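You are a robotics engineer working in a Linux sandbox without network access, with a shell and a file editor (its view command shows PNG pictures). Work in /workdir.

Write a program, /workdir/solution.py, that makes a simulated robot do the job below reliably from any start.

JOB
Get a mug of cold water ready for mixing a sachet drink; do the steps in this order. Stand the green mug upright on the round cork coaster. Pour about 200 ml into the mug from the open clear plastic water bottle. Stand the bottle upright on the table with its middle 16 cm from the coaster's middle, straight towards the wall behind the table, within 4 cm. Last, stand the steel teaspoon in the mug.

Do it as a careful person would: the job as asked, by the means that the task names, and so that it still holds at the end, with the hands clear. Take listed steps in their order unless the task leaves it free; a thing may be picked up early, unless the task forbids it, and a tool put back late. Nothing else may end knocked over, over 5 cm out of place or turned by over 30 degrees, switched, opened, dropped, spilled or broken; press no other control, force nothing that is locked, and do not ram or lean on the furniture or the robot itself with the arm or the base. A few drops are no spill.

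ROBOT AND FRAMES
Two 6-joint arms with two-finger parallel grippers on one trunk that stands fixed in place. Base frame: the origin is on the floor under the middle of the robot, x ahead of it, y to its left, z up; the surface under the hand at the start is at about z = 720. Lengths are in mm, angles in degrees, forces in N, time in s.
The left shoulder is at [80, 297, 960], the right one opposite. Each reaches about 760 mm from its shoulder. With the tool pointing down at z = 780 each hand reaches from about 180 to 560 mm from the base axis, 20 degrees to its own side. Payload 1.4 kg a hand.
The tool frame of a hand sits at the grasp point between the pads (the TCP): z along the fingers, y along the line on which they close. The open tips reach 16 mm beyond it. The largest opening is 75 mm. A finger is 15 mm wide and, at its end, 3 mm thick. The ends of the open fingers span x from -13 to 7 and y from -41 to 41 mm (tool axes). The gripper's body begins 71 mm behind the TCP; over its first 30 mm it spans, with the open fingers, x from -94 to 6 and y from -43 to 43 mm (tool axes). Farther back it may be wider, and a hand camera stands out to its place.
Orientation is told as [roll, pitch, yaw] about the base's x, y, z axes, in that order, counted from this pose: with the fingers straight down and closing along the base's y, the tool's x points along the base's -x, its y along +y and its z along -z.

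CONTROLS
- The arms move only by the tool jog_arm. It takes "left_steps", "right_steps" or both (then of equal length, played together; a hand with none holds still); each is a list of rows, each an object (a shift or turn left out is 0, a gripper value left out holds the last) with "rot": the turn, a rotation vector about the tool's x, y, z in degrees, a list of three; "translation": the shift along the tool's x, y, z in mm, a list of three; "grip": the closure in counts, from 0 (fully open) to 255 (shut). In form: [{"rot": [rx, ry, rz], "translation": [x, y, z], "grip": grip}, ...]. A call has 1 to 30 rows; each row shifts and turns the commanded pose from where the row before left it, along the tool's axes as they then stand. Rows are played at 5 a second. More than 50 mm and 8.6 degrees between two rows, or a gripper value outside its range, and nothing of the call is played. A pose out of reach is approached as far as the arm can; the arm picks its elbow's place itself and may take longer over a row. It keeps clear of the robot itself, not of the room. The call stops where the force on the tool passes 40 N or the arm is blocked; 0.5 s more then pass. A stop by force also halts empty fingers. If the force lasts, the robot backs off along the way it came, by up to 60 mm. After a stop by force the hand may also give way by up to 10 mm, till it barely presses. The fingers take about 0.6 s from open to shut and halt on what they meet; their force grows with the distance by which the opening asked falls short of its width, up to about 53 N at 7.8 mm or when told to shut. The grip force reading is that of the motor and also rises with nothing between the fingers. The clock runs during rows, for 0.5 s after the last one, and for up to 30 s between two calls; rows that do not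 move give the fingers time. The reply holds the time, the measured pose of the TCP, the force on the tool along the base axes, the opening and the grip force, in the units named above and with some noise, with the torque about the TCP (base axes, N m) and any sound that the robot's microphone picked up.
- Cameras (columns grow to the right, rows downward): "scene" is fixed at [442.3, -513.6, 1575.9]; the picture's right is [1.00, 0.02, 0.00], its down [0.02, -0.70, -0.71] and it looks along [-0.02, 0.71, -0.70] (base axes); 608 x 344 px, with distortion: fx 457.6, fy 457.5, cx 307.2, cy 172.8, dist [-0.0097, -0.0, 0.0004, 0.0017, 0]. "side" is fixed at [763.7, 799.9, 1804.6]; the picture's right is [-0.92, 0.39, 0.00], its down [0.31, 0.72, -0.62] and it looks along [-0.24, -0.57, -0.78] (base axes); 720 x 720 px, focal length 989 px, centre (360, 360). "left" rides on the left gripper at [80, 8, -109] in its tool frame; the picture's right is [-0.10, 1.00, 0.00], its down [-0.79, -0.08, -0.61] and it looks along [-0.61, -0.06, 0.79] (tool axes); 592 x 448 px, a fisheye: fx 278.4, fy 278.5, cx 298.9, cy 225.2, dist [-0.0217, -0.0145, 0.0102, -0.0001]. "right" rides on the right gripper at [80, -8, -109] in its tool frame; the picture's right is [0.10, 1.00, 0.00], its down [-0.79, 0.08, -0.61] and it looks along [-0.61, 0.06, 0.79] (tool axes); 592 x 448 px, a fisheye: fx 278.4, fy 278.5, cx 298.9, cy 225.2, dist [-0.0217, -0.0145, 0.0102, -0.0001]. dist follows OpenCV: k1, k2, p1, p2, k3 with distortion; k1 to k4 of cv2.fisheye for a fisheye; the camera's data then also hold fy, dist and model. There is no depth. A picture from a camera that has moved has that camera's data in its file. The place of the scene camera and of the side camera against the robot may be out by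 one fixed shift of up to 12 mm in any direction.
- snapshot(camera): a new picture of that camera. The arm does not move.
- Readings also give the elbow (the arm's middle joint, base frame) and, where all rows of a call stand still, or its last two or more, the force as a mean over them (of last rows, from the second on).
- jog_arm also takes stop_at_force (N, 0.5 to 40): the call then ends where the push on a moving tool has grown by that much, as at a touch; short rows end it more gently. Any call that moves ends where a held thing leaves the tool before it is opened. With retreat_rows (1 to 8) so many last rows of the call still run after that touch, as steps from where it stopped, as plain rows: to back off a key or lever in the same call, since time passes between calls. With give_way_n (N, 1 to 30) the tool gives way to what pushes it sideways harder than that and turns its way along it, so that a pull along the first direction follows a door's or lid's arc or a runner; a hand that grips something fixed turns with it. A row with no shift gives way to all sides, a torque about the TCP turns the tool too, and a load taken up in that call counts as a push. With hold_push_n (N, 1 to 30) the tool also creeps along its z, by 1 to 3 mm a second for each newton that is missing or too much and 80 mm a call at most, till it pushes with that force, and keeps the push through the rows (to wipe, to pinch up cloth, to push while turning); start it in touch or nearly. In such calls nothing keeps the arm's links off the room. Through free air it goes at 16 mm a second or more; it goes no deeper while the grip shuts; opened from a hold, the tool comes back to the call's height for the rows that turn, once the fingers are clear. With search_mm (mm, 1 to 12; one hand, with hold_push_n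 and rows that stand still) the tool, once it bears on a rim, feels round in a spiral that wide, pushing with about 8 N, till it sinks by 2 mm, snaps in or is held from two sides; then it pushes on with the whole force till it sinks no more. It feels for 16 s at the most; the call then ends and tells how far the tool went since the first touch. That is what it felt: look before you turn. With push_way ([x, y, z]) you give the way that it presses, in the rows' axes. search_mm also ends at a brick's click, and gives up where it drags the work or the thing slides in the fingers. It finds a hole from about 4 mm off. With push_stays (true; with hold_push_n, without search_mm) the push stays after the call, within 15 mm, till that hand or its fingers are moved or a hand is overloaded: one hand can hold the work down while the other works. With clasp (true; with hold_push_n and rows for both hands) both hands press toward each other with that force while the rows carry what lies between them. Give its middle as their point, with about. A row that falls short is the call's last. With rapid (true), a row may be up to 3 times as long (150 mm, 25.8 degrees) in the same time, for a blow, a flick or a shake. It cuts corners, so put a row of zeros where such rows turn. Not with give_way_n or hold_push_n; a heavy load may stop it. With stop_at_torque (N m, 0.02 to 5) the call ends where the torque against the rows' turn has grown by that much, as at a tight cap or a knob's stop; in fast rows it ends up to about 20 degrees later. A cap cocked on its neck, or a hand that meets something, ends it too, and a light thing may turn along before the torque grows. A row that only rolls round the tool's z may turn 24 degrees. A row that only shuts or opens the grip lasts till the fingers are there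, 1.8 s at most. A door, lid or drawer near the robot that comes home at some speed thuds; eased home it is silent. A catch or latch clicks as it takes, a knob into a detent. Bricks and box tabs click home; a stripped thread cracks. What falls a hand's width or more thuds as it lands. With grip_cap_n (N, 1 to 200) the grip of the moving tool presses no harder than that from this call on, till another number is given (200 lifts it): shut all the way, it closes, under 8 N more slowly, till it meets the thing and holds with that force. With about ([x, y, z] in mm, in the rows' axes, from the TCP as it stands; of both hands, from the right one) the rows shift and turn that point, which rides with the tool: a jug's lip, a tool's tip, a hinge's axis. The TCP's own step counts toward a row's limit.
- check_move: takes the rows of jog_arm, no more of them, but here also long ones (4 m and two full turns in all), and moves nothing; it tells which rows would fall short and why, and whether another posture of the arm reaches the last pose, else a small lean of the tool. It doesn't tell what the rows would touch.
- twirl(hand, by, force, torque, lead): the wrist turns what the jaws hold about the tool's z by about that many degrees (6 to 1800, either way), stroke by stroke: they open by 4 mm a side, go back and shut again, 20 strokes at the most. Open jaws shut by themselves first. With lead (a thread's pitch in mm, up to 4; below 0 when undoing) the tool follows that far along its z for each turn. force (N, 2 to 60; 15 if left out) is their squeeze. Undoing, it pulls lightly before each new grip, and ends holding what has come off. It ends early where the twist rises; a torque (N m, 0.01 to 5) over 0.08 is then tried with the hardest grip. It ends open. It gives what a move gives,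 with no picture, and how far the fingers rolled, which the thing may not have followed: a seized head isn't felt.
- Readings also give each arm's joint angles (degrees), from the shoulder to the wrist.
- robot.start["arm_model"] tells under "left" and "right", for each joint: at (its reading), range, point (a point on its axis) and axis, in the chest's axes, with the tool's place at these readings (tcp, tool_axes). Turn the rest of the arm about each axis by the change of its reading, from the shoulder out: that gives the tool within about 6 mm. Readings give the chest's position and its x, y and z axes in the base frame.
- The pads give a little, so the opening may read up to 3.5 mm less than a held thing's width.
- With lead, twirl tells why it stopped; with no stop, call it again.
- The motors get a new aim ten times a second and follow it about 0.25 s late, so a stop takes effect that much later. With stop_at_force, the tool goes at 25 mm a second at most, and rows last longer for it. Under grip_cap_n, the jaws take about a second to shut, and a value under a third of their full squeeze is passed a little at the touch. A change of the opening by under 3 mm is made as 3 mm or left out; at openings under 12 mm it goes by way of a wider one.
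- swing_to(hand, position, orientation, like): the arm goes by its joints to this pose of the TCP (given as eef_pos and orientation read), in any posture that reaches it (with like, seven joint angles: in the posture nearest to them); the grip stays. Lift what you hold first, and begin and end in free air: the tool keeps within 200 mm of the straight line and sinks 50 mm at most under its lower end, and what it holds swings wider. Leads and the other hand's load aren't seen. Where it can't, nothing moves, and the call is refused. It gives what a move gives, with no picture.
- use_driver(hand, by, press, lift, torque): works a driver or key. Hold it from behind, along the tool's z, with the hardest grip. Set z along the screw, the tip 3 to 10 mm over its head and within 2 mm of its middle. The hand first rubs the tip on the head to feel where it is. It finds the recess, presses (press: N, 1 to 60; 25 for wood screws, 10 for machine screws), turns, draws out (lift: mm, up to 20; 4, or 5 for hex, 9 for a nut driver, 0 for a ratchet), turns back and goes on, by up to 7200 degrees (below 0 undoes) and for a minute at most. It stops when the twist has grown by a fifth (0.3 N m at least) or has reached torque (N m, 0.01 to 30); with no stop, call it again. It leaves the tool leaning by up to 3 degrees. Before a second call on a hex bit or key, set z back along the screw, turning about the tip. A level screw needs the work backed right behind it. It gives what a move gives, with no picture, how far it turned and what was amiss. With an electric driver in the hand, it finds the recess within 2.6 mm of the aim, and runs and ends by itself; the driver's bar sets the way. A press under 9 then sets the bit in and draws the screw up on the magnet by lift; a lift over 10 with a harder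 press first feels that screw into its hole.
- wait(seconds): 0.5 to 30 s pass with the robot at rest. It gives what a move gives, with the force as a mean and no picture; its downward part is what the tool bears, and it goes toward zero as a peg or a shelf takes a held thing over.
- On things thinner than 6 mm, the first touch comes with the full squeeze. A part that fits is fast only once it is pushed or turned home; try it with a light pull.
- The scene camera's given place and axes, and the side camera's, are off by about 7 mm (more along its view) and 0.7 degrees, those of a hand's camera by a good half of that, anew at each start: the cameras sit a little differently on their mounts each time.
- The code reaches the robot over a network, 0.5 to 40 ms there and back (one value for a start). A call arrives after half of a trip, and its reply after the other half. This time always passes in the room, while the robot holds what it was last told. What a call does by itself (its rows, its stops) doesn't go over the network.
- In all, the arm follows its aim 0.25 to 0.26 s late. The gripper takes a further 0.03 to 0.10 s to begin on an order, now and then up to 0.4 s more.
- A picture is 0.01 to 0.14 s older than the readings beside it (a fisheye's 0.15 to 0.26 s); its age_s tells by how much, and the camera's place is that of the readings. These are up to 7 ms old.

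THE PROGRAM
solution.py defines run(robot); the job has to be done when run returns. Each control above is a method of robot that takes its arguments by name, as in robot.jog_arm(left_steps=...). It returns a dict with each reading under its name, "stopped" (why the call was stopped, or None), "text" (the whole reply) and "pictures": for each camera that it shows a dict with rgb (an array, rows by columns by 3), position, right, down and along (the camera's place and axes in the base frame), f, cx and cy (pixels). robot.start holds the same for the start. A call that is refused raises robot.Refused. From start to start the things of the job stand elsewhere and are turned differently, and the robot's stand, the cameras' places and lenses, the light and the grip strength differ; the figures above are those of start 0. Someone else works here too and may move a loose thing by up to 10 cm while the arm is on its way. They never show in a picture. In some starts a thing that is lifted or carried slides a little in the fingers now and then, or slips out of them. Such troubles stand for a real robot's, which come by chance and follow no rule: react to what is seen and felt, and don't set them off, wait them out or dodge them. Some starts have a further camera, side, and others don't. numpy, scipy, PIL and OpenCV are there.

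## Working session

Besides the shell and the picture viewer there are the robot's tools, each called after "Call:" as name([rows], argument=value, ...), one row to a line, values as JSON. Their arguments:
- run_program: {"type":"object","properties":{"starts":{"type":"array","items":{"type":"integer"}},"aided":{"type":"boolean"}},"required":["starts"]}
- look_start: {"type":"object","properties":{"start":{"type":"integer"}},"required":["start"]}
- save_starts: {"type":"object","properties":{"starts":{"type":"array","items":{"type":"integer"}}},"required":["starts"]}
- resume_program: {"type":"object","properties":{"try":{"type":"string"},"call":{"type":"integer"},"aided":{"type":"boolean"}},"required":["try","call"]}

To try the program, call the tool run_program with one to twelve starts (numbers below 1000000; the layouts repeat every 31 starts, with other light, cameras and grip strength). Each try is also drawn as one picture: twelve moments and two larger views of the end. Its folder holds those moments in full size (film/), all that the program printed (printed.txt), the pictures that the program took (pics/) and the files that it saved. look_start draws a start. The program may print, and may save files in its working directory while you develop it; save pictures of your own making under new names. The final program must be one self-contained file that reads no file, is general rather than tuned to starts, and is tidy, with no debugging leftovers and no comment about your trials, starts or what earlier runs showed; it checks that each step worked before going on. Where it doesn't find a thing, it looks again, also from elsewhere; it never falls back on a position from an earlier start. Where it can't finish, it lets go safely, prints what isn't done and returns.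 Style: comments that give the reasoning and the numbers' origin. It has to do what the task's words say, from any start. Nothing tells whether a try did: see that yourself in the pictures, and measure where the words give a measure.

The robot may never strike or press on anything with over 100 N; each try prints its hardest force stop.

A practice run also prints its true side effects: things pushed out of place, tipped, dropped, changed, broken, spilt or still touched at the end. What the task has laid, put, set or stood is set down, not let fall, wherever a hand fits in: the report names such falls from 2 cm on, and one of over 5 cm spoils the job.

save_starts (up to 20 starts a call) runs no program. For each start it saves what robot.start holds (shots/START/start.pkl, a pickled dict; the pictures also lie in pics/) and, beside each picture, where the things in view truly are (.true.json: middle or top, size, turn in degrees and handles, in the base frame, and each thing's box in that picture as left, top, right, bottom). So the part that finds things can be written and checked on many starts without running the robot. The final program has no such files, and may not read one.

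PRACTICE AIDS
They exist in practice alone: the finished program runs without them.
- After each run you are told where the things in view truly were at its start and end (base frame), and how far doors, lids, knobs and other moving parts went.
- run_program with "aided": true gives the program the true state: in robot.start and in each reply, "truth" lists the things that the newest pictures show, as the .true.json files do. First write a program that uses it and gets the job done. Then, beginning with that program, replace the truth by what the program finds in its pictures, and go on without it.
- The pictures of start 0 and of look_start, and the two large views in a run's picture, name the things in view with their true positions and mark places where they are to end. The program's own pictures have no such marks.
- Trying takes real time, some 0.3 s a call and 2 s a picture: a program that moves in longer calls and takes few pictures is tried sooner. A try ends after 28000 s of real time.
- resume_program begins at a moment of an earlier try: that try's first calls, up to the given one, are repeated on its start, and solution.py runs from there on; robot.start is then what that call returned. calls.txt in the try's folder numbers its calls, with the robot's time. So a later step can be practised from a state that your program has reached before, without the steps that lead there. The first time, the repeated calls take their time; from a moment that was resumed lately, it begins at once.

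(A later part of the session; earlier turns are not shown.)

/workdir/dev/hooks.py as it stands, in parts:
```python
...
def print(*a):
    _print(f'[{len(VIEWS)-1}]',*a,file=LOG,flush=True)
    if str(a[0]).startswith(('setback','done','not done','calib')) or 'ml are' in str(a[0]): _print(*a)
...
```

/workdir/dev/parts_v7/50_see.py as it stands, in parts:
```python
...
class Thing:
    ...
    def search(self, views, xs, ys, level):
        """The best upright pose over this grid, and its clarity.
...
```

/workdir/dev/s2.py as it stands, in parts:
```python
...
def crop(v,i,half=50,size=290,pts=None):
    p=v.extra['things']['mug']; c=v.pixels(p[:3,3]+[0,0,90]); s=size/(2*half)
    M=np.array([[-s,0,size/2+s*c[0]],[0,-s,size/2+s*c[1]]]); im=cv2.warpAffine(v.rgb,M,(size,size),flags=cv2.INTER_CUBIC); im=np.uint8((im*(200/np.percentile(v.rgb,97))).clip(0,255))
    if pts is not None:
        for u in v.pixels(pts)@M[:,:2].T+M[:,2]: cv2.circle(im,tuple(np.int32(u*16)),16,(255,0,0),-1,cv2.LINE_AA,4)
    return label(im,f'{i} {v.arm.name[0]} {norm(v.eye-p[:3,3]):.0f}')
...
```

Call:
run_program(starts=[65,66,67,68], aided=false)

```text
start 65: the program ran to its end; ended at 622 s after 424 calls; force stops 0; side effects: none; picture: runs/030_start65/film.png
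truly, at the start (base frame, mm): mug middle [651.0, -27.0, 767.0], turned -110.0 degrees; coaster top [470.0, 67.0, 726.0], turned -90.0 degrees; water bottle middle [489.0, -123.0, 826.0], turned 77.0 degrees; pale worktable top top [627.0, -290.0, 720.0], turned -90.0 degrees; teaspoon middle [559.0, 275.0, 727.0], turned -40.0 degrees; coaster middle [470.0, 67.0, 723.0], turned -90.0 degrees
truly, at the end (base frame, mm): mug middle [466.0, 57.0, 773.0], turned -98.0 degrees; coaster top [470.0, 67.0, 726.0], turned -90.0 degrees; water bottle middle [628.0, 68.0, 826.0], turned 91.0 degrees; pale worktable top top [627.0, -290.0, 720.0], turned -90.0 degrees; teaspoon middle [465.0, 58.0, 794.0], turned 73.0 degrees
truly, parts that move: kettle switch turns from 0 (shut) to 14 (open) degrees: 0 at the start, 0 to 0 on the way, 0 at the end; kettle lid turns from 0 (shut) to 78 (open) degrees: -0 at the start, -0 to -0 on the way, -0 at the end
calibrated on 2279 matches, 0.39 px left over
192 ml are in the mug
done: the mug is 7 mm off the coaster's middle, the bottle 4 mm off its place

start 66: the program ran to its end; ended at 553 s after 372 calls; force stops 0; side effects: none; picture: runs/030_start66/film.png
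truly, at the start (base frame, mm): mug middle [654.0, -228.0, 767.0], turned -11.0 degrees; coaster top [499.0, -59.0, 726.0], turned -90.0 degrees; water bottle middle [495.0, -281.0, 826.0], turned 43.0 degrees; pale worktable top top [627.0, -290.0, 720.0], turned -90.0 degrees; teaspoon middle [352.0, 78.0, 727.0], turned 48.0 degrees; coaster middle [499.0, -59.0, 723.0], turned -90.0 degrees; lid middle [550.0, -200.0, 726.0], turned -90.0 degrees
truly, at the end (base frame, mm): mug middle [506.0, -53.0, 773.0], turned 28.0 degrees; coaster top [499.0, -59.0, 726.0], turned -90.0 degrees; water bottle middle [654.0, -68.0, 826.0], turned 80.0 degrees; pale worktable top top [627.0, -290.0, 720.0], turned -90.0 degrees; teaspoon middle [506.0, -77.0, 797.0], turned 136.0 degrees
truly, parts that move: kettle switch turns from 0 (shut) to 14 (open) degrees: 0 at the start, 0 to 0 on the way, 0 at the end; kettle lid turns from 0 (shut) to 78 (open) degrees: -0 at the start, -0 to -0 on the way, -0 at the end
calibrated on 2831 matches, 0.33 px left over
196 ml are in the mug
done: the mug is 5 mm off the coaster's middle, the bottle 10 mm off its place

start 67: the program ran to its end; ended at 674 s after 473 calls; force stops 0; side effects: none; picture: runs/030_start67/film.png
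truly, at the start (base frame, mm): mug middle [637.0, -152.0, 767.0], turned -102.0 degrees; coaster top [464.0, -83.0, 726.0], turned -90.0 degrees; water bottle middle [504.0, -232.0, 826.0], turned -103.0 degrees; pale worktable top top [677.0, -340.0, 720.0], turned -90.0 degrees; teaspoon middle [506.0, 84.0, 727.0], turned 99.0 degrees; coaster middle [464.0, -83.0, 723.0], turned -90.0 degrees; lid middle [600.0, -250.0, 726.0], turned -90.0 degrees
truly, at the end (base frame, mm): mug middle [464.0, -102.0, 773.0], turned -80.0 degrees; coaster top [464.0, -83.0, 726.0], turned -90.0 degrees; water bottle middle [618.0, -85.0, 826.0], turned -78.0 degrees; pale worktable top top [677.0, -340.0, 720.0], turned -90.0 degrees; teaspoon middle [483.0, -85.0, 796.0], turned 164.0 degrees
truly, parts that move: kettle switch turns from 0 (shut) to 14 (open) degrees: 0 at the start, 0 to 0 on the way, 0 at the end; kettle lid turns from 0 (shut) to 78 (open) degrees: -0 at the start, -0 to -0 on the way, -0 at the end
calibrated on 3694 matches, 0.36 px left over
200 ml are in the mug
setback: the spoon is not where it was
done: the mug is 2 mm off the coaster's middle, the bottle 6 mm off its place

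start 68: the program ran to its end; ended at 537 s after 362 calls; force stops 0; side effects: none; picture: runs/030_start68/film.png
truly, at the start (base frame, mm): mug middle [588.0, -57.0, 767.0], turned -100.0 degrees; coaster top [422.0, -83.0, 726.0], turned -90.0 degrees; water bottle middle [462.0, -308.0, 826.0], turned -109.0 degrees; pale worktable top top [627.0, -340.0, 720.0], turned -90.0 degrees; teaspoon middle [379.0, 28.0, 727.0], turned 176.0 degrees; coaster middle [422.0, -83.0, 723.0], turned -90.0 degrees; lid middle [550.0, -250.0, 726.0], turned -90.0 degrees
truly, at the end (base frame, mm): mug middle [414.0, -97.0, 773.0], turned -92.0 degrees; coaster top [422.0, -83.0, 726.0], turned -90.0 degrees; water bottle middle [579.0, -86.0, 826.0], turned -85.0 degrees; pale worktable top top [627.0, -340.0, 720.0], turned -90.0 degrees; teaspoon middle [435.0, -87.0, 796.0], turned 137.0 degrees
truly, parts that move: kettle switch turns from 0 (shut) to 14 (open) degrees: 0 at the start, 0 to 0 on the way, 0 at the end; kettle lid turns from 0 (shut) to 78 (open) degrees: -0 at the start, -0 to -0 on the way, -0 at the end
calibrated on 2925 matches, 0.29 px left over
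194 ml are in the mug
done: the mug is 6 mm off the coaster's middle, the bottle 4 mm off its place
```

```bash
cd /workdir && cat > dev/ends.py <<'E'
import sys,glob
from PIL import Image,ImageDraw
fs=sorted(glob.glob(f'/workdir/runs/{sys.argv[1]}_start*/film.png'))
W=Image.new('RGB',(1280,362*((len(fs)+1)//2)))
for i,f in enumerate(fs):
    im=Image.open(f).convert('RGB').crop((0,619,640,981))
    ImageDraw.Draw(im).text((5,5),f.split('/')[-2],fill='red')
    W.paste(im,(640*(i%2),362*(i//2)))
W.save('/workdir/dev/ends.png')
E
python dev/ends.py 030
```

```text
(no output)
```

View /workdir/dev/ends.png

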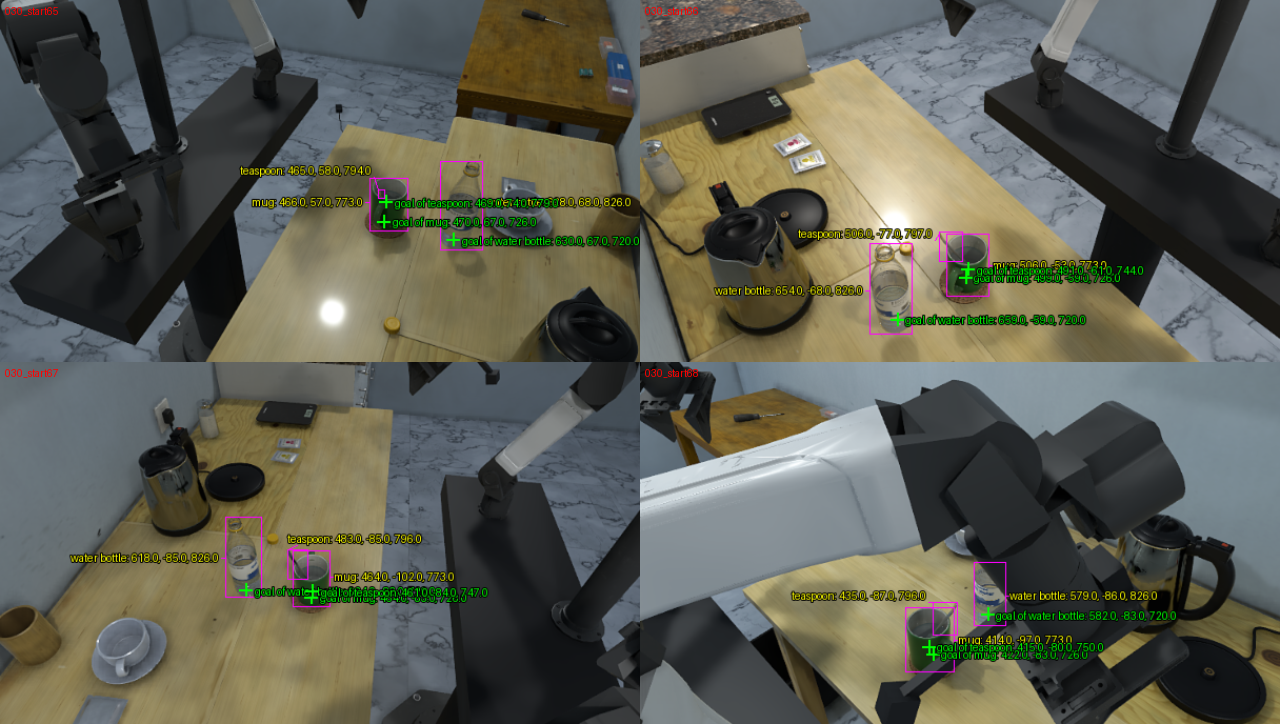

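```bash
cd /workdir && python -c "
from PIL import Image
im=Image.open('runs/030_start65/film.png').convert('RGB')
a=im.crop((220,760,640,890)).resize((1260,390),Image.LANCZOS)
b=Image.open('runs/030_start65/film/'+sorted(__import__('os').listdir('runs/030_start65/film'))[-1]).convert('RGB');print(b.size)
W=Image.new('RGB',(1260,390+600));W.paste(a,(0,0))
s=b.size[0]/640
W.paste(b.crop((int(320*s),int(140*s),int(530*s),int(260*s))).resize((1050,600),Image.LANCZOS),(0,390))
W.save('dev/z.png')"; ls runs/030_start65/pics | tail -8
```

```text
(640, 400)
457_left.json
457_left.png
460_left.json
460_left.png
463_left.json
463_left.png
466_left.json
466_left.png
```

View /workdir/dev/z.png

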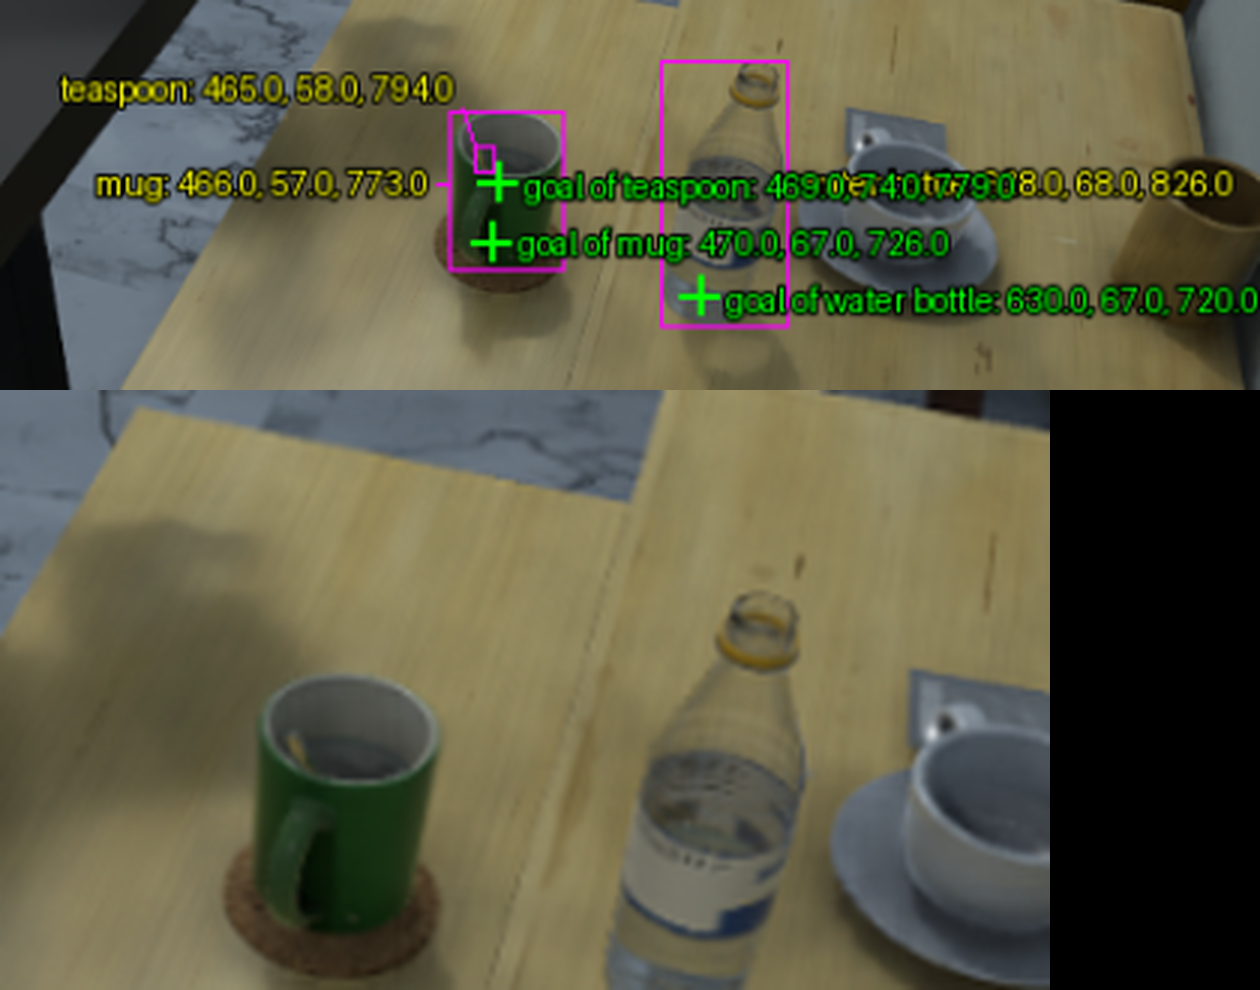

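```bash
cd /workdir && cat > dev/last.py <<'E'
import sys,glob,re
from PIL import Image,ImageDraw
ds=sorted(glob.glob(f'/workdir/runs/{sys.argv[1]}_start*'))
W=Image.new('RGB',(1200,303*len(ds)))
for i,d in enumerate(ds):
    fs=sorted(f for f in glob.glob(d+'/pics/*.png') if re.search('left|right',f))
    for j,f in enumerate([fs[-5],fs[-3],fs[-1]]):
        im=Image.open(f).convert('RGB').resize((400,303),Image.LANCZOS)
        ImageDraw.Draw(im).text((5,5),d.split('/')[-1]+' '+f.split('/')[-1],fill='red')
        W.paste(im,(400*j,303*i))
W.save('/workdir/dev/last.png')
E
python dev/last.py 030
```

```text
(no output)
```

View /workdir/dev/last.png

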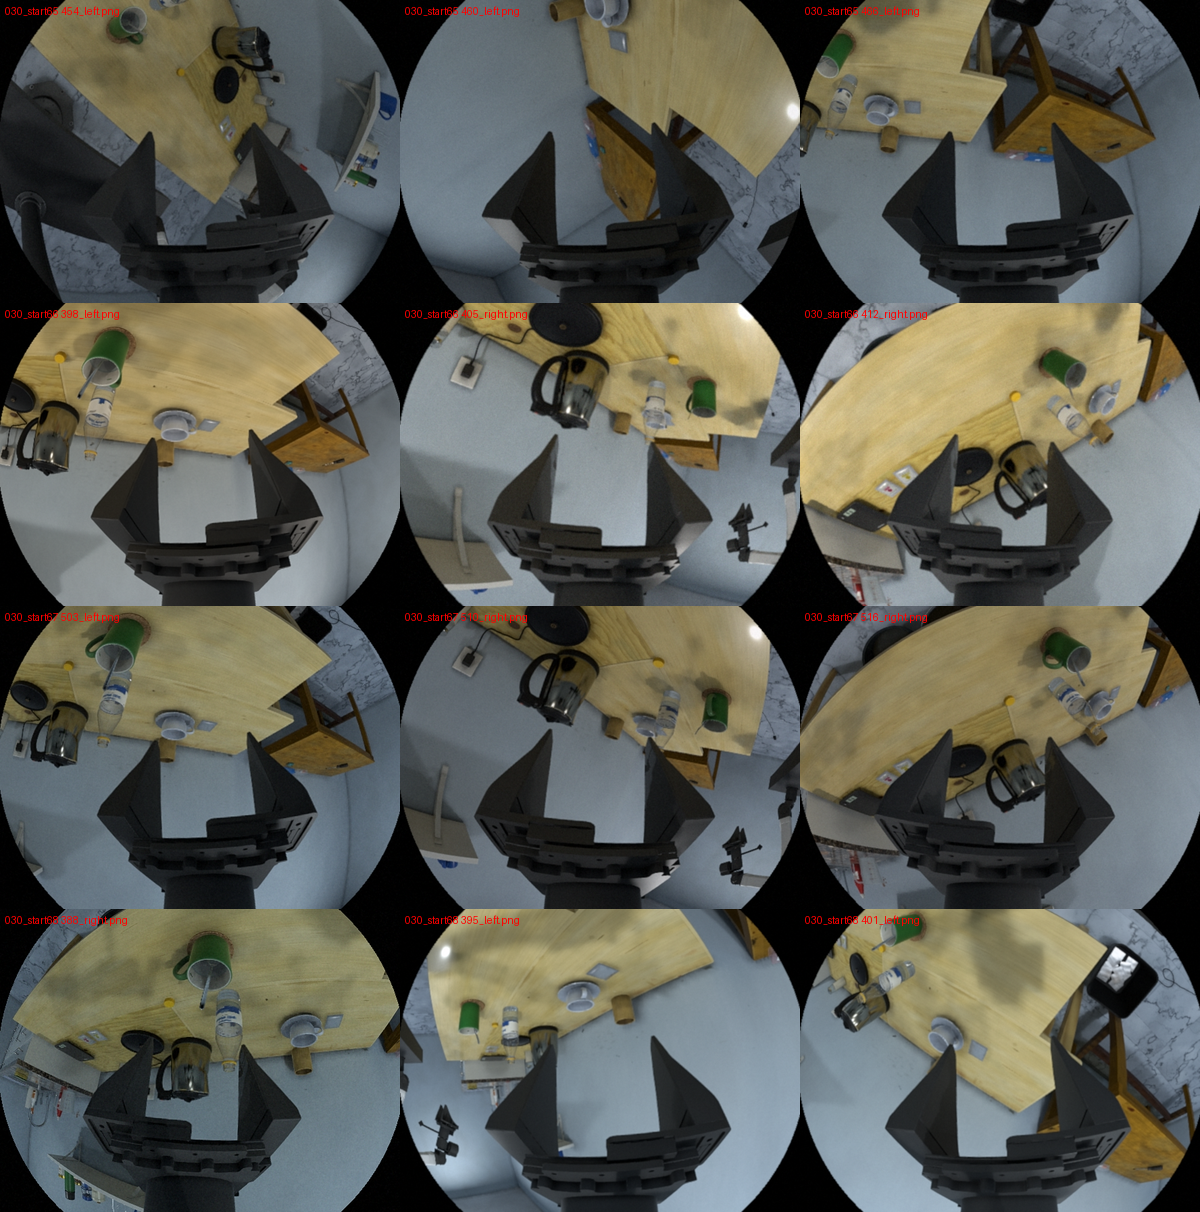

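Call:
run_program(starts=[69,70,71,72], aided=false)

```text
start 69: the program ran to its end; ended at 898 s after 634 calls; force stops 0; side effects: none; picture: runs/031_start69/film.png
truly, at the start (base frame, mm): mug middle [586.0, 266.0, 767.0], turned 4.0 degrees; coaster top [423.0, 259.0, 726.0], turned -90.0 degrees; water bottle middle [436.0, 110.0, 826.0], turned -33.0 degrees; pale worktable top top [628.0, -290.0, 720.0], turned -90.0 degrees; teaspoon middle [588.0, 403.0, 727.0], turned 53.0 degrees; lid middle [550.0, -200.0, 726.0], turned -90.0 degrees; coaster middle [423.0, 259.0, 723.0], turned -90.0 degrees; kettle base middle [730.0, -430.0, 732.0], turned -90.0 degrees; drink sachet middle [604.0, -599.0, 725.0], turned 82.0 degrees; tear strip middle [645.0, -605.0, 725.0], turned 82.0 degrees; kettle lid middle [830.0, -248.0, 926.0], turned to -0.0 degrees (shut 0.0, open 78.0); kettle switch middle [830.0, -354.0, 937.0], turned to 0.0 degrees (shut 0.0, open 14.0); electric kettle middle [830.0, -283.0, 829.0], turned -90.0 degrees
truly, at the end (base frame, mm): mug middle [438.0, 260.0, 773.0], turned -1.0 degrees; coaster top [423.0, 259.0, 726.0], turned -90.0 degrees; water bottle middle [576.0, 259.0, 826.0], turned -142.0 degrees; pale worktable top top [628.0, -290.0, 720.0], turned -90.0 degrees; teaspoon middle [424.0, 242.0, 795.0], turned 95.0 degrees; coaster middle [423.0, 259.0, 723.0], turned -90.0 degrees
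truly, parts that move: kettle lid turns from 0 (shut) to 78 (open) degrees: -0 at the start, -0 to -0 on the way, -0 at the end; kettle switch turns from 0 (shut) to 14 (open) degrees: 0 at the start, 0 to 0 on the way, 0 at the end
calibrated on 4103 matches, 0.29 px left over
setback: the bottle's label is not to be made out
setback: not to be seen: the mug
198 ml are in the mug
setback: the fingers did not close on the spoon as they should
done: the mug is 3 mm off the coaster's middle, the bottle 8 mm off its place

start 70: the program ran to its end; ended at 542 s after 369 calls; force stops 0; side effects: none; picture: runs/031_start70/film.png
truly, at the start (base frame, mm): mug middle [563.0, -100.0, 767.0], turned -17.0 degrees; coaster top [394.0, -90.0, 726.0], turned -90.0 degrees; water bottle middle [383.0, -228.0, 826.0], turned -66.0 degrees; pale worktable top top [577.0, -290.0, 720.0], turned -90.0 degrees; teaspoon middle [393.0, 280.0, 727.0], turned 79.0 degrees; coaster middle [394.0, -90.0, 723.0], turned -90.0 degrees; lid middle [500.0, -200.0, 726.0], turned -90.0 degrees
truly, at the end (base frame, mm): mug middle [407.0, -84.0, 773.0], turned 19.0 degrees; coaster top [394.0, -90.0, 726.0], turned -90.0 degrees; water bottle middle [552.0, -90.0, 826.0], turned -35.0 degrees; pale worktable top top [577.0, -290.0, 720.0], turned -90.0 degrees; teaspoon middle [404.0, -104.0, 795.0], turned 122.0 degrees
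truly, parts that move: kettle lid turns from 0 (shut) to 78 (open) degrees: -0 at the start, -0 to -0 on the way, -0 at the end; kettle switch turns from 0 (shut) to 14 (open) degrees: 0 at the start, 0 to 0 on the way, 0 at the end
calibrated on 2110 matches, 0.30 px left over
194 ml are in the mug
done: the mug is 2 mm off the coaster's middle, the bottle 2 mm off its place

start 71: the program ran to its end; ended at 702 s after 498 calls; force stops 0; side effects: none; picture: runs/031_start71/film.png
truly, at the start (base frame, mm): mug middle [547.0, 58.0, 767.0], turned -148.0 degrees; coaster top [417.0, 222.0, 726.0], turned -90.0 degrees; water bottle middle [377.0, -35.0, 826.0], turned 83.0 degrees; pale worktable top top [628.0, -290.0, 720.0], turned -90.0 degrees; teaspoon middle [477.0, 401.0, 727.0], turned -22.0 degrees; lid middle [550.0, -200.0, 726.0], turned -90.0 degrees; coaster middle [417.0, 222.0, 723.0], turned -90.0 degrees; kettle base middle [730.0, -430.0, 732.0], turned -90.0 degrees; drink sachet middle [604.0, -599.0, 725.0], turned 82.0 degrees; tear strip middle [645.0, -605.0, 725.0], turned 82.0 degrees; kettle lid middle [830.0, -248.0, 926.0], turned to -0.0 degrees (shut 0.0, open 78.0); kettle switch middle [830.0, -354.0, 937.0], turned to 0.0 degrees (shut 0.0, open 14.0); electric kettle middle [830.0, -283.0, 829.0], turned -90.0 degrees
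truly, at the end (base frame, mm): mug middle [403.0, 207.0, 773.0], turned -134.0 degrees; coaster top [417.0, 222.0, 726.0], turned -90.0 degrees; water bottle middle [578.0, 221.0, 826.0], turned -156.0 degrees; pale worktable top top [628.0, -290.0, 720.0], turned -90.0 degrees; teaspoon middle [413.0, 204.0, 794.0], turned 83.0 degrees; coaster middle [417.0, 222.0, 723.0], turned -90.0 degrees
truly, parts that move: kettle lid turns from 0 (shut) to 78 (open) degrees: -0 at the start, -0 to -0 on the way, -0 at the end; kettle switch turns from 0 (shut) to 14 (open) degrees: 0 at the start, 0 to 0 on the way, 0 at the end
calibrated on 3077 matches, 0.36 px left over
189 ml are in the mug
setback: the spoon is not where it was
done: the mug is 2 mm off the coaster's middle, the bottle 2 mm off its place

start 72: the program ran to its end; ended at 563 s after 388 calls; force stops 0; side effects: none; picture: runs/031_start72/film.png
truly, at the start (base frame, mm): mug middle [572.0, -55.0, 767.0], turned 178.0 degrees; coaster top [410.0, -3.0, 726.0], turned -90.0 degrees; water bottle middle [394.0, -115.0, 826.0], turned 150.0 degrees; pale worktable top top [627.0, -290.0, 720.0], turned -90.0 degrees; teaspoon middle [367.0, 163.0, 727.0], turned -163.0 degrees; coaster middle [410.0, -3.0, 723.0], turned -90.0 degrees; lid middle [550.0, -200.0, 726.0], turned -90.0 degrees
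truly, at the end (base frame, mm): mug middle [390.0, -11.0, 773.0], turned -146.0 degrees; coaster top [410.0, -3.0, 726.0], turned -90.0 degrees; water bottle middle [571.0, -3.0, 826.0], turned 128.0 degrees; pale worktable top top [627.0, -290.0, 720.0], turned -90.0 degrees; teaspoon middle [423.0, -18.0, 798.0], turned 106.0 degrees
truly, parts that move: kettle switch turns from 0 (shut) to 14 (open) degrees: 0 at the start, 0 to 0 on the way, 0 at the end; kettle lid turns from 0 (shut) to 78 (open) degrees: -0 at the start, -0 to -0 on the way, -0 at the end
calibrated on 3344 matches, 0.32 px left over
198 ml are in the mug
done: the mug is 4 mm off the coaster's middle, the bottle 2 mm off its place
```

```bash
cd /workdir && md5sum solution.py && python dev/ends.py 031
```

```text
a447c54be883d70acfe02140dc9e1c5a  solution.py
```

View /workdir/dev/ends.png

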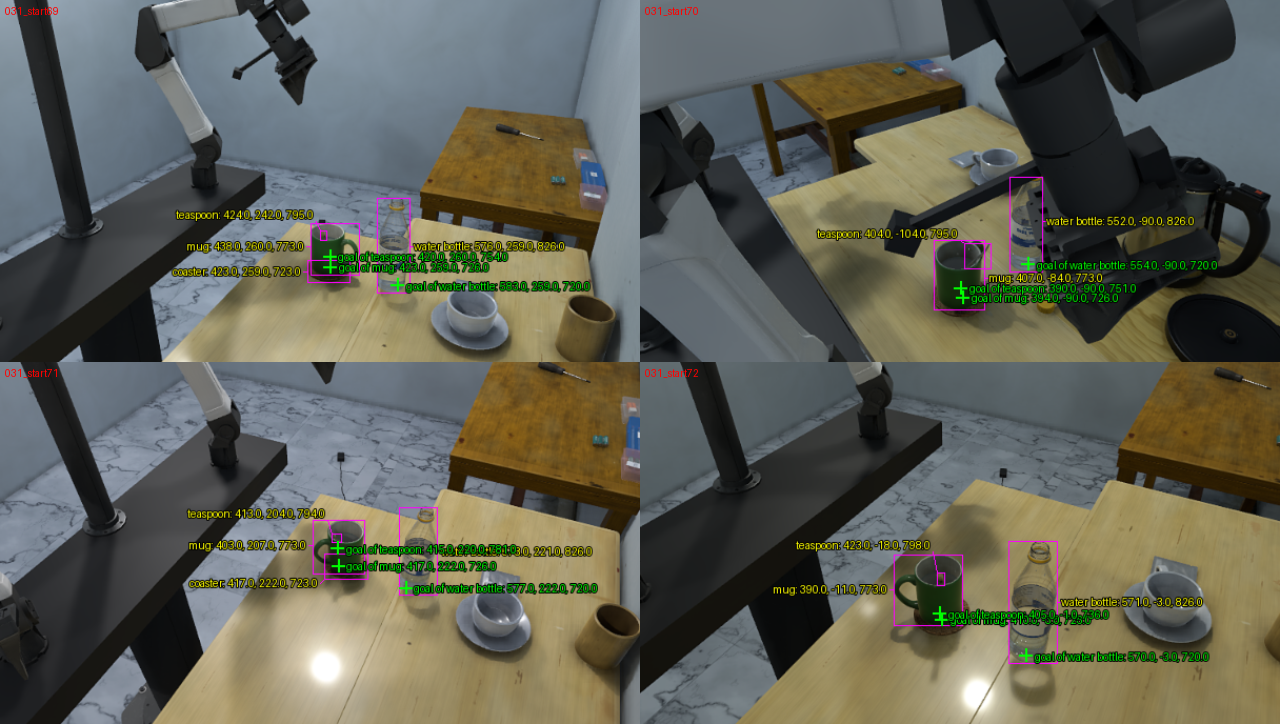

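View /workdir/runs/031_start69/film.png

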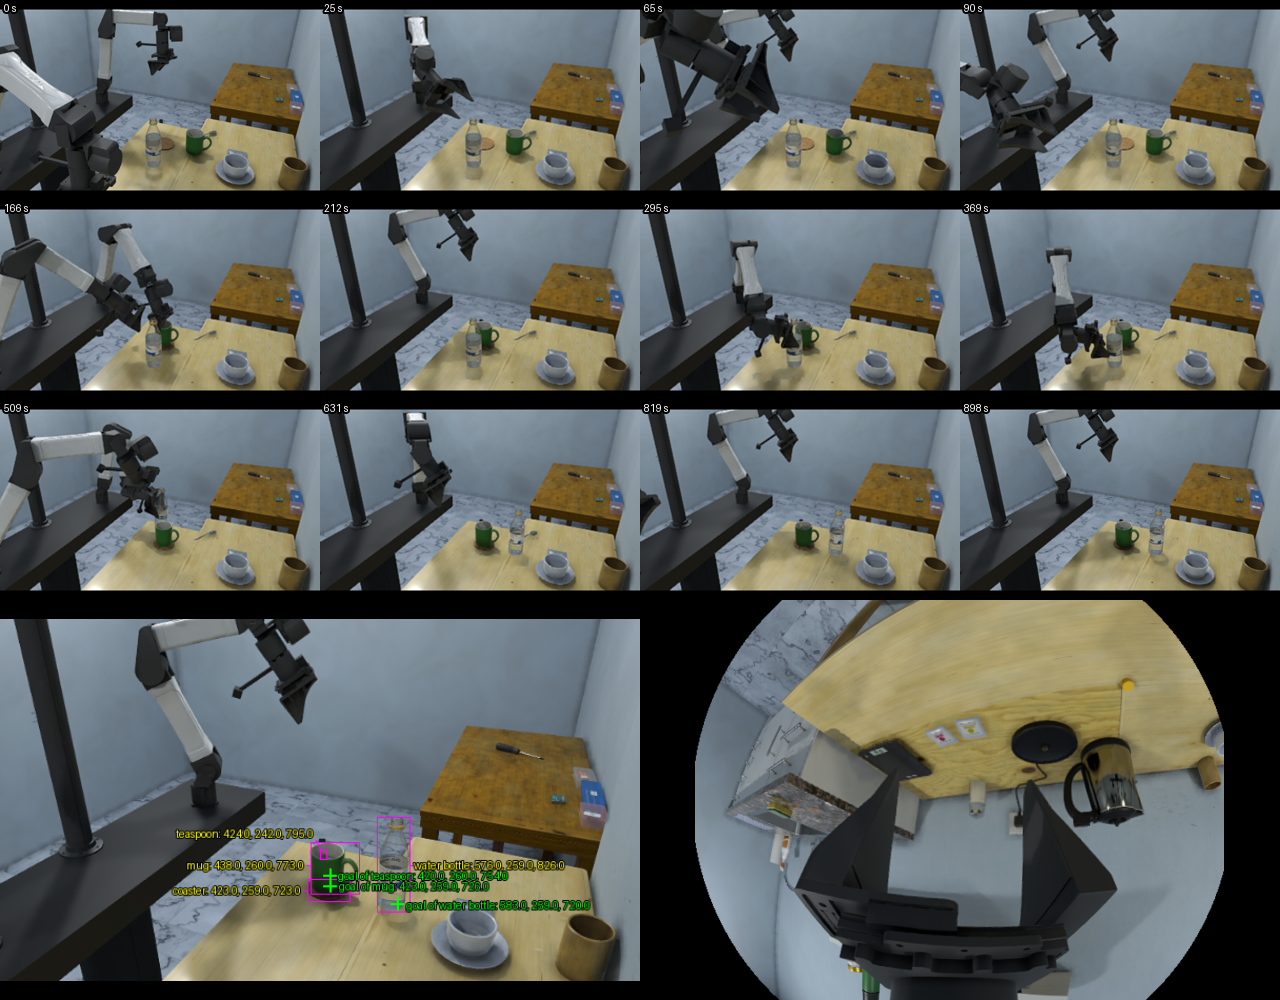

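```bash
cd /workdir && ls runs/031_start69/pics/*.png | sed 's/.*\///' | tr '\n' ' '; echo; grep -n -v "jog_arm\|wait" runs/031_start69/calls.txt | awk '{printf "%s(%s) ", $1, $2}' | sed 's/[0-9]*://g'; echo; cat runs/031_start69/printed.txt
```

```text
000_left.png 000_right.png 000_scene.png 000_side.png 007_left.png 011_left.png 014_left.png 018_left.png 022_left.png 025_left.png 029_left.png 033_left.png 037_left.png 040_left.png 044_left.png 047_right.png 051_right.png 054_right.png 058_right.png 062_right.png 065_right.png 069_right.png 073_right.png 077_right.png 080_right.png 084_right.png 088_left.png 104_left.png 118_right.png 132_right.png 136_right.png 139_right.png 144_left.png 147_left.png 150_left.png 157_left.png 169_left.png 174_left.png 179_left.png 188_left.png 192_right.png 195_right.png 199_right.png 203_right.png 206_right.png 209_right.png 212_right.png 216_right.png 219_right.png 222_right.png 226_right.png 228_left.png 245_right.png 249_right.png 252_right.png 256_left.png 259_left.png 263_left.png 268_left.png 281_left.png 289_left.png 298_left.png 303_left.png 311_right.png 313_left.png 317_right.png 323_left.png 326_right.png 330_left.png 334_right.png 337_left.png 340_right.png 343_left.png 346_right.png 349_left.png 353_right.png 356_left.png 359_right.png 362_left.png 365_right.png 368_left.png 371_right.png 375_left.png 378_right.png 381_left.png 384_right.png 387_left.png 390_right.png 394_right.png 397_left.png 405_left.png 421_right.png 424_right.png 427_right.png 431_left.png 435_left.png 438_left.png 444_left.png 455_left.png 468_right.png 471_right.png 474_right.png 478_left.png 482_left.png 485_left.png 489_left.png 504_left.png 529_right.png 532_right.png 536_right.png 540_left.png 543_left.png 546_left.png 555_left.png 569_left.png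 585_right.png 599_left.png 602_left.png 605_left.png 609_right.png 612_right.png 615_right.png 619_right.png 623_right.png 626_right.png 629_right.png 632_right.png 635_right.png 638_right.png 641_right.png 644_right.png 647_right.png 650_right.png 653_left.png 656_left.png 660_left.png 663_left.png 666_left.png 669_left.png 672_left.png 675_left.png 678_left.png 681_left.png 684_left.png 
6(10.2) 9(13.3) 12(16.2) 15(19.8) 18(24.5) 21(28.3) 24(33.4) 27(39.8) 30(44.5) 33(49.3) 36(52.5) 39(55.8) 42(58.9) 45(62.0) 48(65.5) 51(70.3) 54(74.0) 57(79.2) 60(85.5) 63(90.3) 66(95.0) 69(98.2) 72(133.5) 87(145.3) 99(164.5) 111(186.1) 114(190.9) 117(195.1) 121(201.3) 124(206.1) 127(210.2) 133(222.5) 144(230.9) 149(235.0) 153(238.9) 162(246.4) 165(251.3) 168(255.5) 172(262.1) 175(265.3) 178(268.2) 181(271.6) 184(276.2) 187(281.0) 190(288.0) 193(292.5) 196(295.5) 198(304.3) 214(326.9) 217(331.7) 220(335.8) 224(342.2) 227(346.9) 230(351.1) 235(362.3) 247(371.5) 255(377.7) 264(385.3) 268(388.6) 276(407.7) 278(408.9) 281(414.0) 287(420.5) 290(425.6) 294(429.7) 297(434.8) 300(437.4) 303(442.4) 306(444.9) 309(450.0) 312(452.7) 315(457.8) 318(460.3) 321(465.5) 324(468.0) 327(473.1) 330(475.6) 333(480.7) 336(483.0) 339(488.2) 342(490.3) 345(495.6) 348(497.8) 351(502.9) 354(510.4) 357(515.8) 365(527.8) 380(547.5) 383(552.3) 386(556.5) 390(562.7) 393(567.5) 396(571.7) 402(582.9) 413(591.4) 425(612.0) 428(617.0) 431(621.1) 435(627.4) 438(632.1) 441(636.3) 445(644.6) 460(656.6) 484(690.8) 487(695.6) 490(699.8) 494(705.9) 497(710.6) 500(714.8) 509(726.8) 522(737.6) 538(762.7) 551(786.1) 554(790.9) 557(795.0) 561(801.1) 564(806.0) 567(810.2) 571(817.2) 574(820.3) 577(823.4) 580(826.7) 583(831.1) 586(834.7) 589(839.3) 592(844.4) 595(848.6) 598(853.0) 601(856.0) 604(859.1) 607(862.3) 610(865.2) 613(868.6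) 616(872.7) 619(876.3) 622(880.9) 625(886.2) 628(890.4) 631(894.8) 634(897.7) 
calibrated on 4103 matches, 0.29 px left over
setback: the bottle's label is not to be made out
setback: not to be seen: the mug
198 ml are in the mug
setback: the fingers did not close on the spoon as they should
done: the mug is 3 mm off the coaster's middle, the bottle 8 mm off its place
```

```bash
cd /workdir && cat dev/parts/70_hand*
```

```text
# ----------------------------------------------------------------------- handling

HEADINGS = np.arange(-180, 180, 7.5)
CARRY_HEIGHT = 22.0       # clears the spoon and a bottle's cap, and is no great fall
AGREEMENT = 12.0          # the cameras mostly agree better than this
MOVED = 25.0              # a thing that is further off than this has been moved
SHOVE = 130               # someone may move a thing by 10 cm, so it is sought this far round
TOUR = SURVEY[[2, 7, 9]]  # these show the whole work area between them

# How the fingers take a thing: their opening before, their force, the widths that they read
# while they hold it, how far short of their place they may stay, and by what steps the aim
# goes beneath the table to keep them down on it against the joints' friction.
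Jaws = collections.namedtuple("Jaws", "opening force narrowest widest leeway presses", defaults=[(0,)])


def pitched(degrees):
    """The tool pointing down, then tipped towards +x; its camera is underneath."""
    return turn("y", -degrees) @ DOWN


def all_round(place):
    return shift(*place) @ turn("z", HEADINGS)


def stood(pose, level):
    """The pose put upright on a level."""
    return shift(*pose[:2, 3], level) @ turn("z", bearing(pose[:3, 0]))


class Workplace:
    """The arms and the things, and the moves that all steps are made of."""

    def __init__(self, robot):
        self.arms = left, right = Arm(robot, "left"), Arm(robot, "right")
        left.other, right.other = right, left
        self.things = [make_coaster(), make_mug(), make_bottle(), make_spoon()]
        self.coaster, self.mug, self.bottle, self.spoon = self.things
        self.overview = []  # the survey's views
        self.clutter = np.zeros((0, 4))
        self.complaints = []  # the setbacks since the last step that worked
        self.chance = np.random.default_rng(0)

    @property
    def repeats(self):
        """How often the last setback had happened before."""
        return sum(complaint == self.complaints[-1] for complaint in self.complaints[:-1])

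    def best_first(self, scores):
        """The indices of the scores above 0, the best first; when a setback recurs, other ways get a chance."""
        order = np.argsort(-scores + self.chance.normal(0, min(3 * self.repeats, 8), len(scores)))
        return order[scores[order] > 0]

    def in_turn(self):
        """The arms in the order in which they best get out of the way: empty before laden, high before low."""
        return sorted(self.arms, key=lambda arm: (arm.held is not None, -arm.pose[2, 3]))

    def standing(self, *but):
        """The things that are known to stand about, but for these."""
        but = [*but, *(arm.held for arm in self.arms)]
        return [thing for thing in self.things if thing.pose is not None and thing not in but]

    def solids(self, *but):
        return np.vstack([self.clutter] + [solids_of(thing) for thing in self.standing(*but)])

    def level_under(self, thing, place):
        return TABLE_Z + COASTER_HEIGHT * (thing is self.mug and norm((place - self.coaster.place)[:2]) < 50)

    # Looking

    def spot(self, thing, views, around, reach):
        """Looks for a thing round a place; tells whether it is there.

        A faint sight will do where a wide search ends just where the thing was.
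        """
        steps = np.arange(-reach, reach + 1, 5)
        pose, clarity = thing.search(views, around[0] + steps, around[1] + steps, self.level_under(thing, around))
        print("  spot", thing.name, views[0].arm.name[0], len(views), pose[:3, 3] - around, round(bearing(pose[:3, 0])), round(clarity, 2))  #DBG
        expected = reach > 100 and norm((pose[:3, 3] - around)[:2]) < AGREEMENT
        if clarity < thing.clear / (2 if expected else 1):
            return False
        # A single picture may hide the mug's ear, or leave open whether it is in front or behind.
        if thing is self.mug and len(views) == 1 and norm(turn_vector(inv(thing.pose) @ pose)) > 25:
            pose = shift(*(pose[:3, 3] - thing.place)) @ thing.pose
        thing.pose = pose
        return True

    def shows(self, thing, view):
        """Whether a thing shows in a view, which gives its place more exactly; it must not have been moved."""
        was = thing.place
        seen = self.spot(thing, [view], was, SHOVE)
        require(norm((thing.place - was)[:2]) < MOVED, f"the {thing.name} has been moved")
        return seen

    def confirm(self, thing, view):
        require(self.shows(thing, view), f"the {thing.name} is not where it was")

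    def find(self, thing, views):
        """Looks for a thing where it was, and failing that all over the table; tells whether it is found."""
        if thing.pose is not None and any(self.spot(thing, views, thing.place, reach) for reach in (15, SHOVE)):
            return True
        guess, _ = thing.search(views, np.arange(200, 850, 7), np.arange(-550, 600, 7), TABLE_Z)
        return self.spot(thing, views, guess[:3, 3], 15)

    def tour(self, postures):
        """Pictures of the table by the free hands, from those of the postures that have room."""
        free = [arm for arm in self.in_turn() if not arm.held]
        for arm in free:
            self.park(arm)
        views = []
        for arm in free:
            for posture in postures[room(arm, postures + arm.offsets, self.solids(), OPENING) > SAFE]:
                path = route(arm, arm.forward(posture + arm.offsets), self.solids(), upright=False)
                if path is not None:
                    arm.move(path, 200)
                    views.append(arm.look())
            self.park(arm)
        require(views, "no camera gets a view of the table")
        return views

    def lookouts(self, arm, thing, rises, sights, coming):
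        """Poses in which a hand looks at a thing from so many degrees above, and their scores.

        `coming` holds the other arm's balls in the postures that it is about to take. The hand
        keeps clear of them all, and at the first and the last has as much as it can of
        `sights` (points on the thing, for an eye towards +x) in sight.
        """
        way, spin, distance, rise = grid(np.arange(-180, 180, 15), [0, -35, 35, -70, 70], [270, 330, 400, 480], rises)
        sides = shift(*thing.place) @ turn("z", way)
        # The fingers stand in the middle of the picture, so the thing is held 22 degrees beside them.
        hands = (sides @ shift(z=thing.solids[0, 2]) @ turn("y", 90 - rise) @ turn("z", spin + 180)
                 @ shift(z=distance) @ pitched(22 - CAMERA_PITCH) @ shift(*-arm.mount[:3, 3]))
        scores = merit(arm, hands[:, None], self.solids(), OPENING, coming=coming) - 0.05 * (distance - 270)
        hands, sides, scores = hands[scores > 0], sides[scores > 0], scores[scores > 0]
        things = [carried(other.pose, other.balls) for other in self.standing(thing)]
        for balls in (coming[0], coming[-1]):
            scores += 30 * in_sight((hands @ arm.mount)[:, :3, 3], apply(sides, sights), np.vstack([balls, *things]))
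        return hands, scores

    def watch(self, thing, busy, poses, rises, sights):
        """Has the idle hand look at a thing that the busy one is about to take these poses at; gives that view."""
        arm = busy.other
        coming = cover(busy, np.vstack([busy.joints, busy.inverse(poses)]), busy.width, busy.held_balls())
        hands, scores = self.lookouts(arm, thing, rises, sights, coming)
        sides = unit((hands @ arm.mount)[:, :2, 3] - thing.place[:2])
        for _ in range(3):
            order = self.best_first(scores)
            k = order[self.travel(arm, hands[order], within=None)]
            print("watch", round(bearing(sides[k])), (hands[k] @ arm.mount)[:3, 3] - thing.place, round(scores[k]))  #DBG
            view = arm.look()
            if self.shows(thing, view):
                return view
            scores[sides @ sides[k] > 0.75] = -1  # the next try is from another side
        raise Trouble(f"the {thing.name} is not to be seen")

    def follow_slide(self, arm):
        """Allows for what the held bottle has slid between the pads; tells whether its label could be followed."""
        followed = arm.label.follow(arm.look())
        arm.in_hand = arm.label.in_hand(*arm.label.slide[:3])
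        return followed

    # Moving

    def travel(self, arm, goals, within=1.5):
        """Goes to the first of the goal poses that a way leads to; tells which that was."""
        for index, goal in enumerate(goals[:12]):
            path = route(arm, goal, self.solids(), upright=arm.held in (self.mug, self.bottle))
            if path is not None:
                arm.move(path, 120 if arm.held else 200, within)
                return index
        raise Trouble(f"no clear way for the {arm.name} hand")

    def park(self, arm):
        if abs(arm.joints - arm.offsets - PARK).max() > 6:
            self.travel(arm, [arm.forward(PARK + arm.offsets)], within=None)

    def withdraw(self, arm, goal, speed, solids):
        """Goes straight towards a pose, as far as the arm reaches and has room."""
        path = arm.line(goal)
        space = room(arm, path, solids, arm.width)
        usable = np.logical_and.accumulate(space > np.clip(space[0] - 3, -50, 10))
        if usable.any():
            arm.move(path[usable], speed)

    def pick(self, thing, plan, jaws):
        """Takes a thing, unless a hand has it already, and tells which hand that is.

        plan() gives options (score, arm, poses), the poses leading from the grasp outwards.
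        The hand looks again at each of them, in case someone has moved the thing meanwhile.
        """
        for arm in self.arms:
            if arm.held is thing:
                return arm
        for arm in self.in_turn():
            if arm.held:
                self.put_back(arm)
            self.park(arm)
        scores, arms, ways = zip(*plan())
        order = self.best_first(np.array(scores))
        require(len(order), f"no way to take hold of the {thing.name}")
        arm = arms[order[0]]
        ways = [ways[k] for k in order if arms[k] is arm]
        grip, *stations = inv(thing.pose) @ ways[self.travel(arm, [way[-1] for way in ways])]
        print(thing.name, arm.name, round(scores[order[0]]), len(stations), arm.inverse(thing.pose @ grip).round(), grip[:3, 2])  #DBG
        arm.jaws, arm.retreat = jaws, inv(grip) @ stations[:2][-1]
        self.confirm(thing, arm.look())
        arm.grip(jaws.opening)
        for station in stations[::-1] + [shift(z=max(jaws.presses)) @ grip]:
            goal = drawn_in(arm, thing.pose @ station, jaws.leeway)
            arm.move(arm.line(goal), 60, within=1.0)
            if station is not stations[-1]:
                self.confirm(thing, arm.look())
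        goal, free = drawn_in(arm, thing.pose @ grip, jaws.leeway), arm.read("contact_force")[2]
        for depth in jaws.presses:
            arm.move(arm.line(shift(z=-depth) @ goal), 20, within=None if depth else 1.5)
            if arm.read("contact_force")[2] > free + 7:  # more than friction shows: it bears on the table
                break
        print("  at grasp", (inv(thing.pose @ grip) @ arm.pose)[:3, 3], arm.read("contact_force"))  #DBG
        arm.grip(0, jaws.force)
        print("  closed", arm.width, arm.read("finger_force"))  #DBG
        require(arm.holds(), f"the fingers did not close on the {thing.name} as they should")
        print("  in grip", (inv(arm.pose) @ thing.pose @ grip)[:3, 3])  #DBG
        arm.held, arm.in_hand, arm.borne, arm.setbacks = thing, inv(goal) @ thing.pose, 0.0, 0
        arm.label = Label(arm.look(), arm.in_hand) if thing is self.bottle else None
        lift = arm.line(shift(z=CARRY_HEIGHT) @ arm.pose)
        arm.bear(1.0, lift[0] / 2 + arm.joints / 2)
        arm.move(lift, 40, within=2.0)
        return arm

    def carry(self, arm, poses, costs):
        """Brings the held thing over that one of the poses that suits the arm best for its cost; gives that pose."""
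        if arm.label:
            self.follow_slide(arm)
        tools = poses @ inv(arm.in_hand)
        above, solids = shift(z=CARRY_HEIGHT) @ tools, self.solids()
        scores = np.minimum(merit(arm, np.stack([tools, tools @ arm.retreat], 1), solids, arm.jaws.opening),
                            merit(arm, above[:, None], solids, arm.width, arm.held_balls()))
        order = self.best_first(scores + 20 - costs - 0.03 * norm(turn_vector(inv(arm.pose) @ tools)))
        return poses[order[self.travel(arm, above[order])]]

    def set_down(self, arm, pose):
        """Lowers the held thing from just above a pose, hands over its weight and lets go."""
        if arm.label:
            self.follow_slide(arm)
        tool = pose @ inv(arm.in_hand)
        arm.move(arm.line(shift(z=10) @ tool), 40, within=1.0)
        # The hand's height may be out by 5 mm, and the soft arm presses with only 0.6 N for each mm beyond.
        arm.move(arm.line(shift(z=-7) @ tool), 20)
        print("  down", (arm.pose @ arm.in_hand - pose)[:3, 3], arm.read("contact_force"))  #DBG
        arm.bear(0.0, arm.joints)
        print("  down", (arm.pose @ arm.in_hand - pose)[:3, 3], arm.read("contact_force"))  #DBG
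        arm.held.pose = pose
        self.let_go(arm)

    def put_back(self, arm):
        pose = arm.held.pose
        if norm((arm.pose @ arm.in_hand - pose)[:3, 3]) > 1.5 * CARRY_HEIGHT:
            self.travel(arm, [shift(z=CARRY_HEIGHT) @ pose @ inv(arm.in_hand)])
        self.set_down(arm, pose)

    def let_go(self, arm):
        """Opens the fingers and backs off the way they came."""
        arm.held, arm.trim = None, 0 * arm.trim
        arm.grip(arm.jaws.opening)
        self.withdraw(arm, arm.pose @ arm.retreat, 60, [])
        arm.retreat = None
        arm.grip(OPENING)

    def sort_out(self):
        """After a setback, free hands rise above all that may have been moved.

        A load goes back where it came from if it sits loosely or keeps giving trouble.
        """
        for arm in self.in_turn():
            if arm.held and not arm.holds():
                pose = arm.pose @ arm.in_hand
                arm.held.pose, arm.held = stood(pose, self.level_under(arm.held, pose[:3, 3])), None
            if arm.held:
                arm.setbacks += 1
                if arm.setbacks == 1 and not (arm.label and arm.label.loose):
                    continue
                self.park(arm.other)
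                self.put_back(arm)
            if arm.retreat is not None:
                self.let_go(arm)
            if arm.pose[2, 3] < 1000:
                self.withdraw(arm, shift(z=1040 - arm.pose[2, 3]) @ arm.pose, 120, self.solids())
```

```bash
cd /workdir && cat > dev/sheet.py <<'E'
import sys,glob
from PIL import Image,ImageDraw
d=glob.glob(f'/workdir/runs/*{sys.argv[1]}')[0]; ns=sys.argv[2].split(','); c=int(sys.argv[3]) if len(sys.argv)>3 else 3
w=1280//c; h=w*448//592
W=Image.new('RGB',(w*c,h*((len(ns)+c-1)//c)))
for i,n in enumerate(ns):
    f=glob.glob(f'{d}/pics/{int(n):03d}_*.png')[0]
    im=Image.open(f).convert('RGB').resize((w,h),Image.LANCZOS)
    ImageDraw.Draw(im).text((5,5),f.split('/')[-1],fill='red')
    W.paste(im,(w*(i%c),h*(i//c)))
W.save('/workdir/dev/sheet.png')
E
python dev/sheet.py 031_start69 157,169,174,179,188,228,281,289,298
```

```text
(no output)
```

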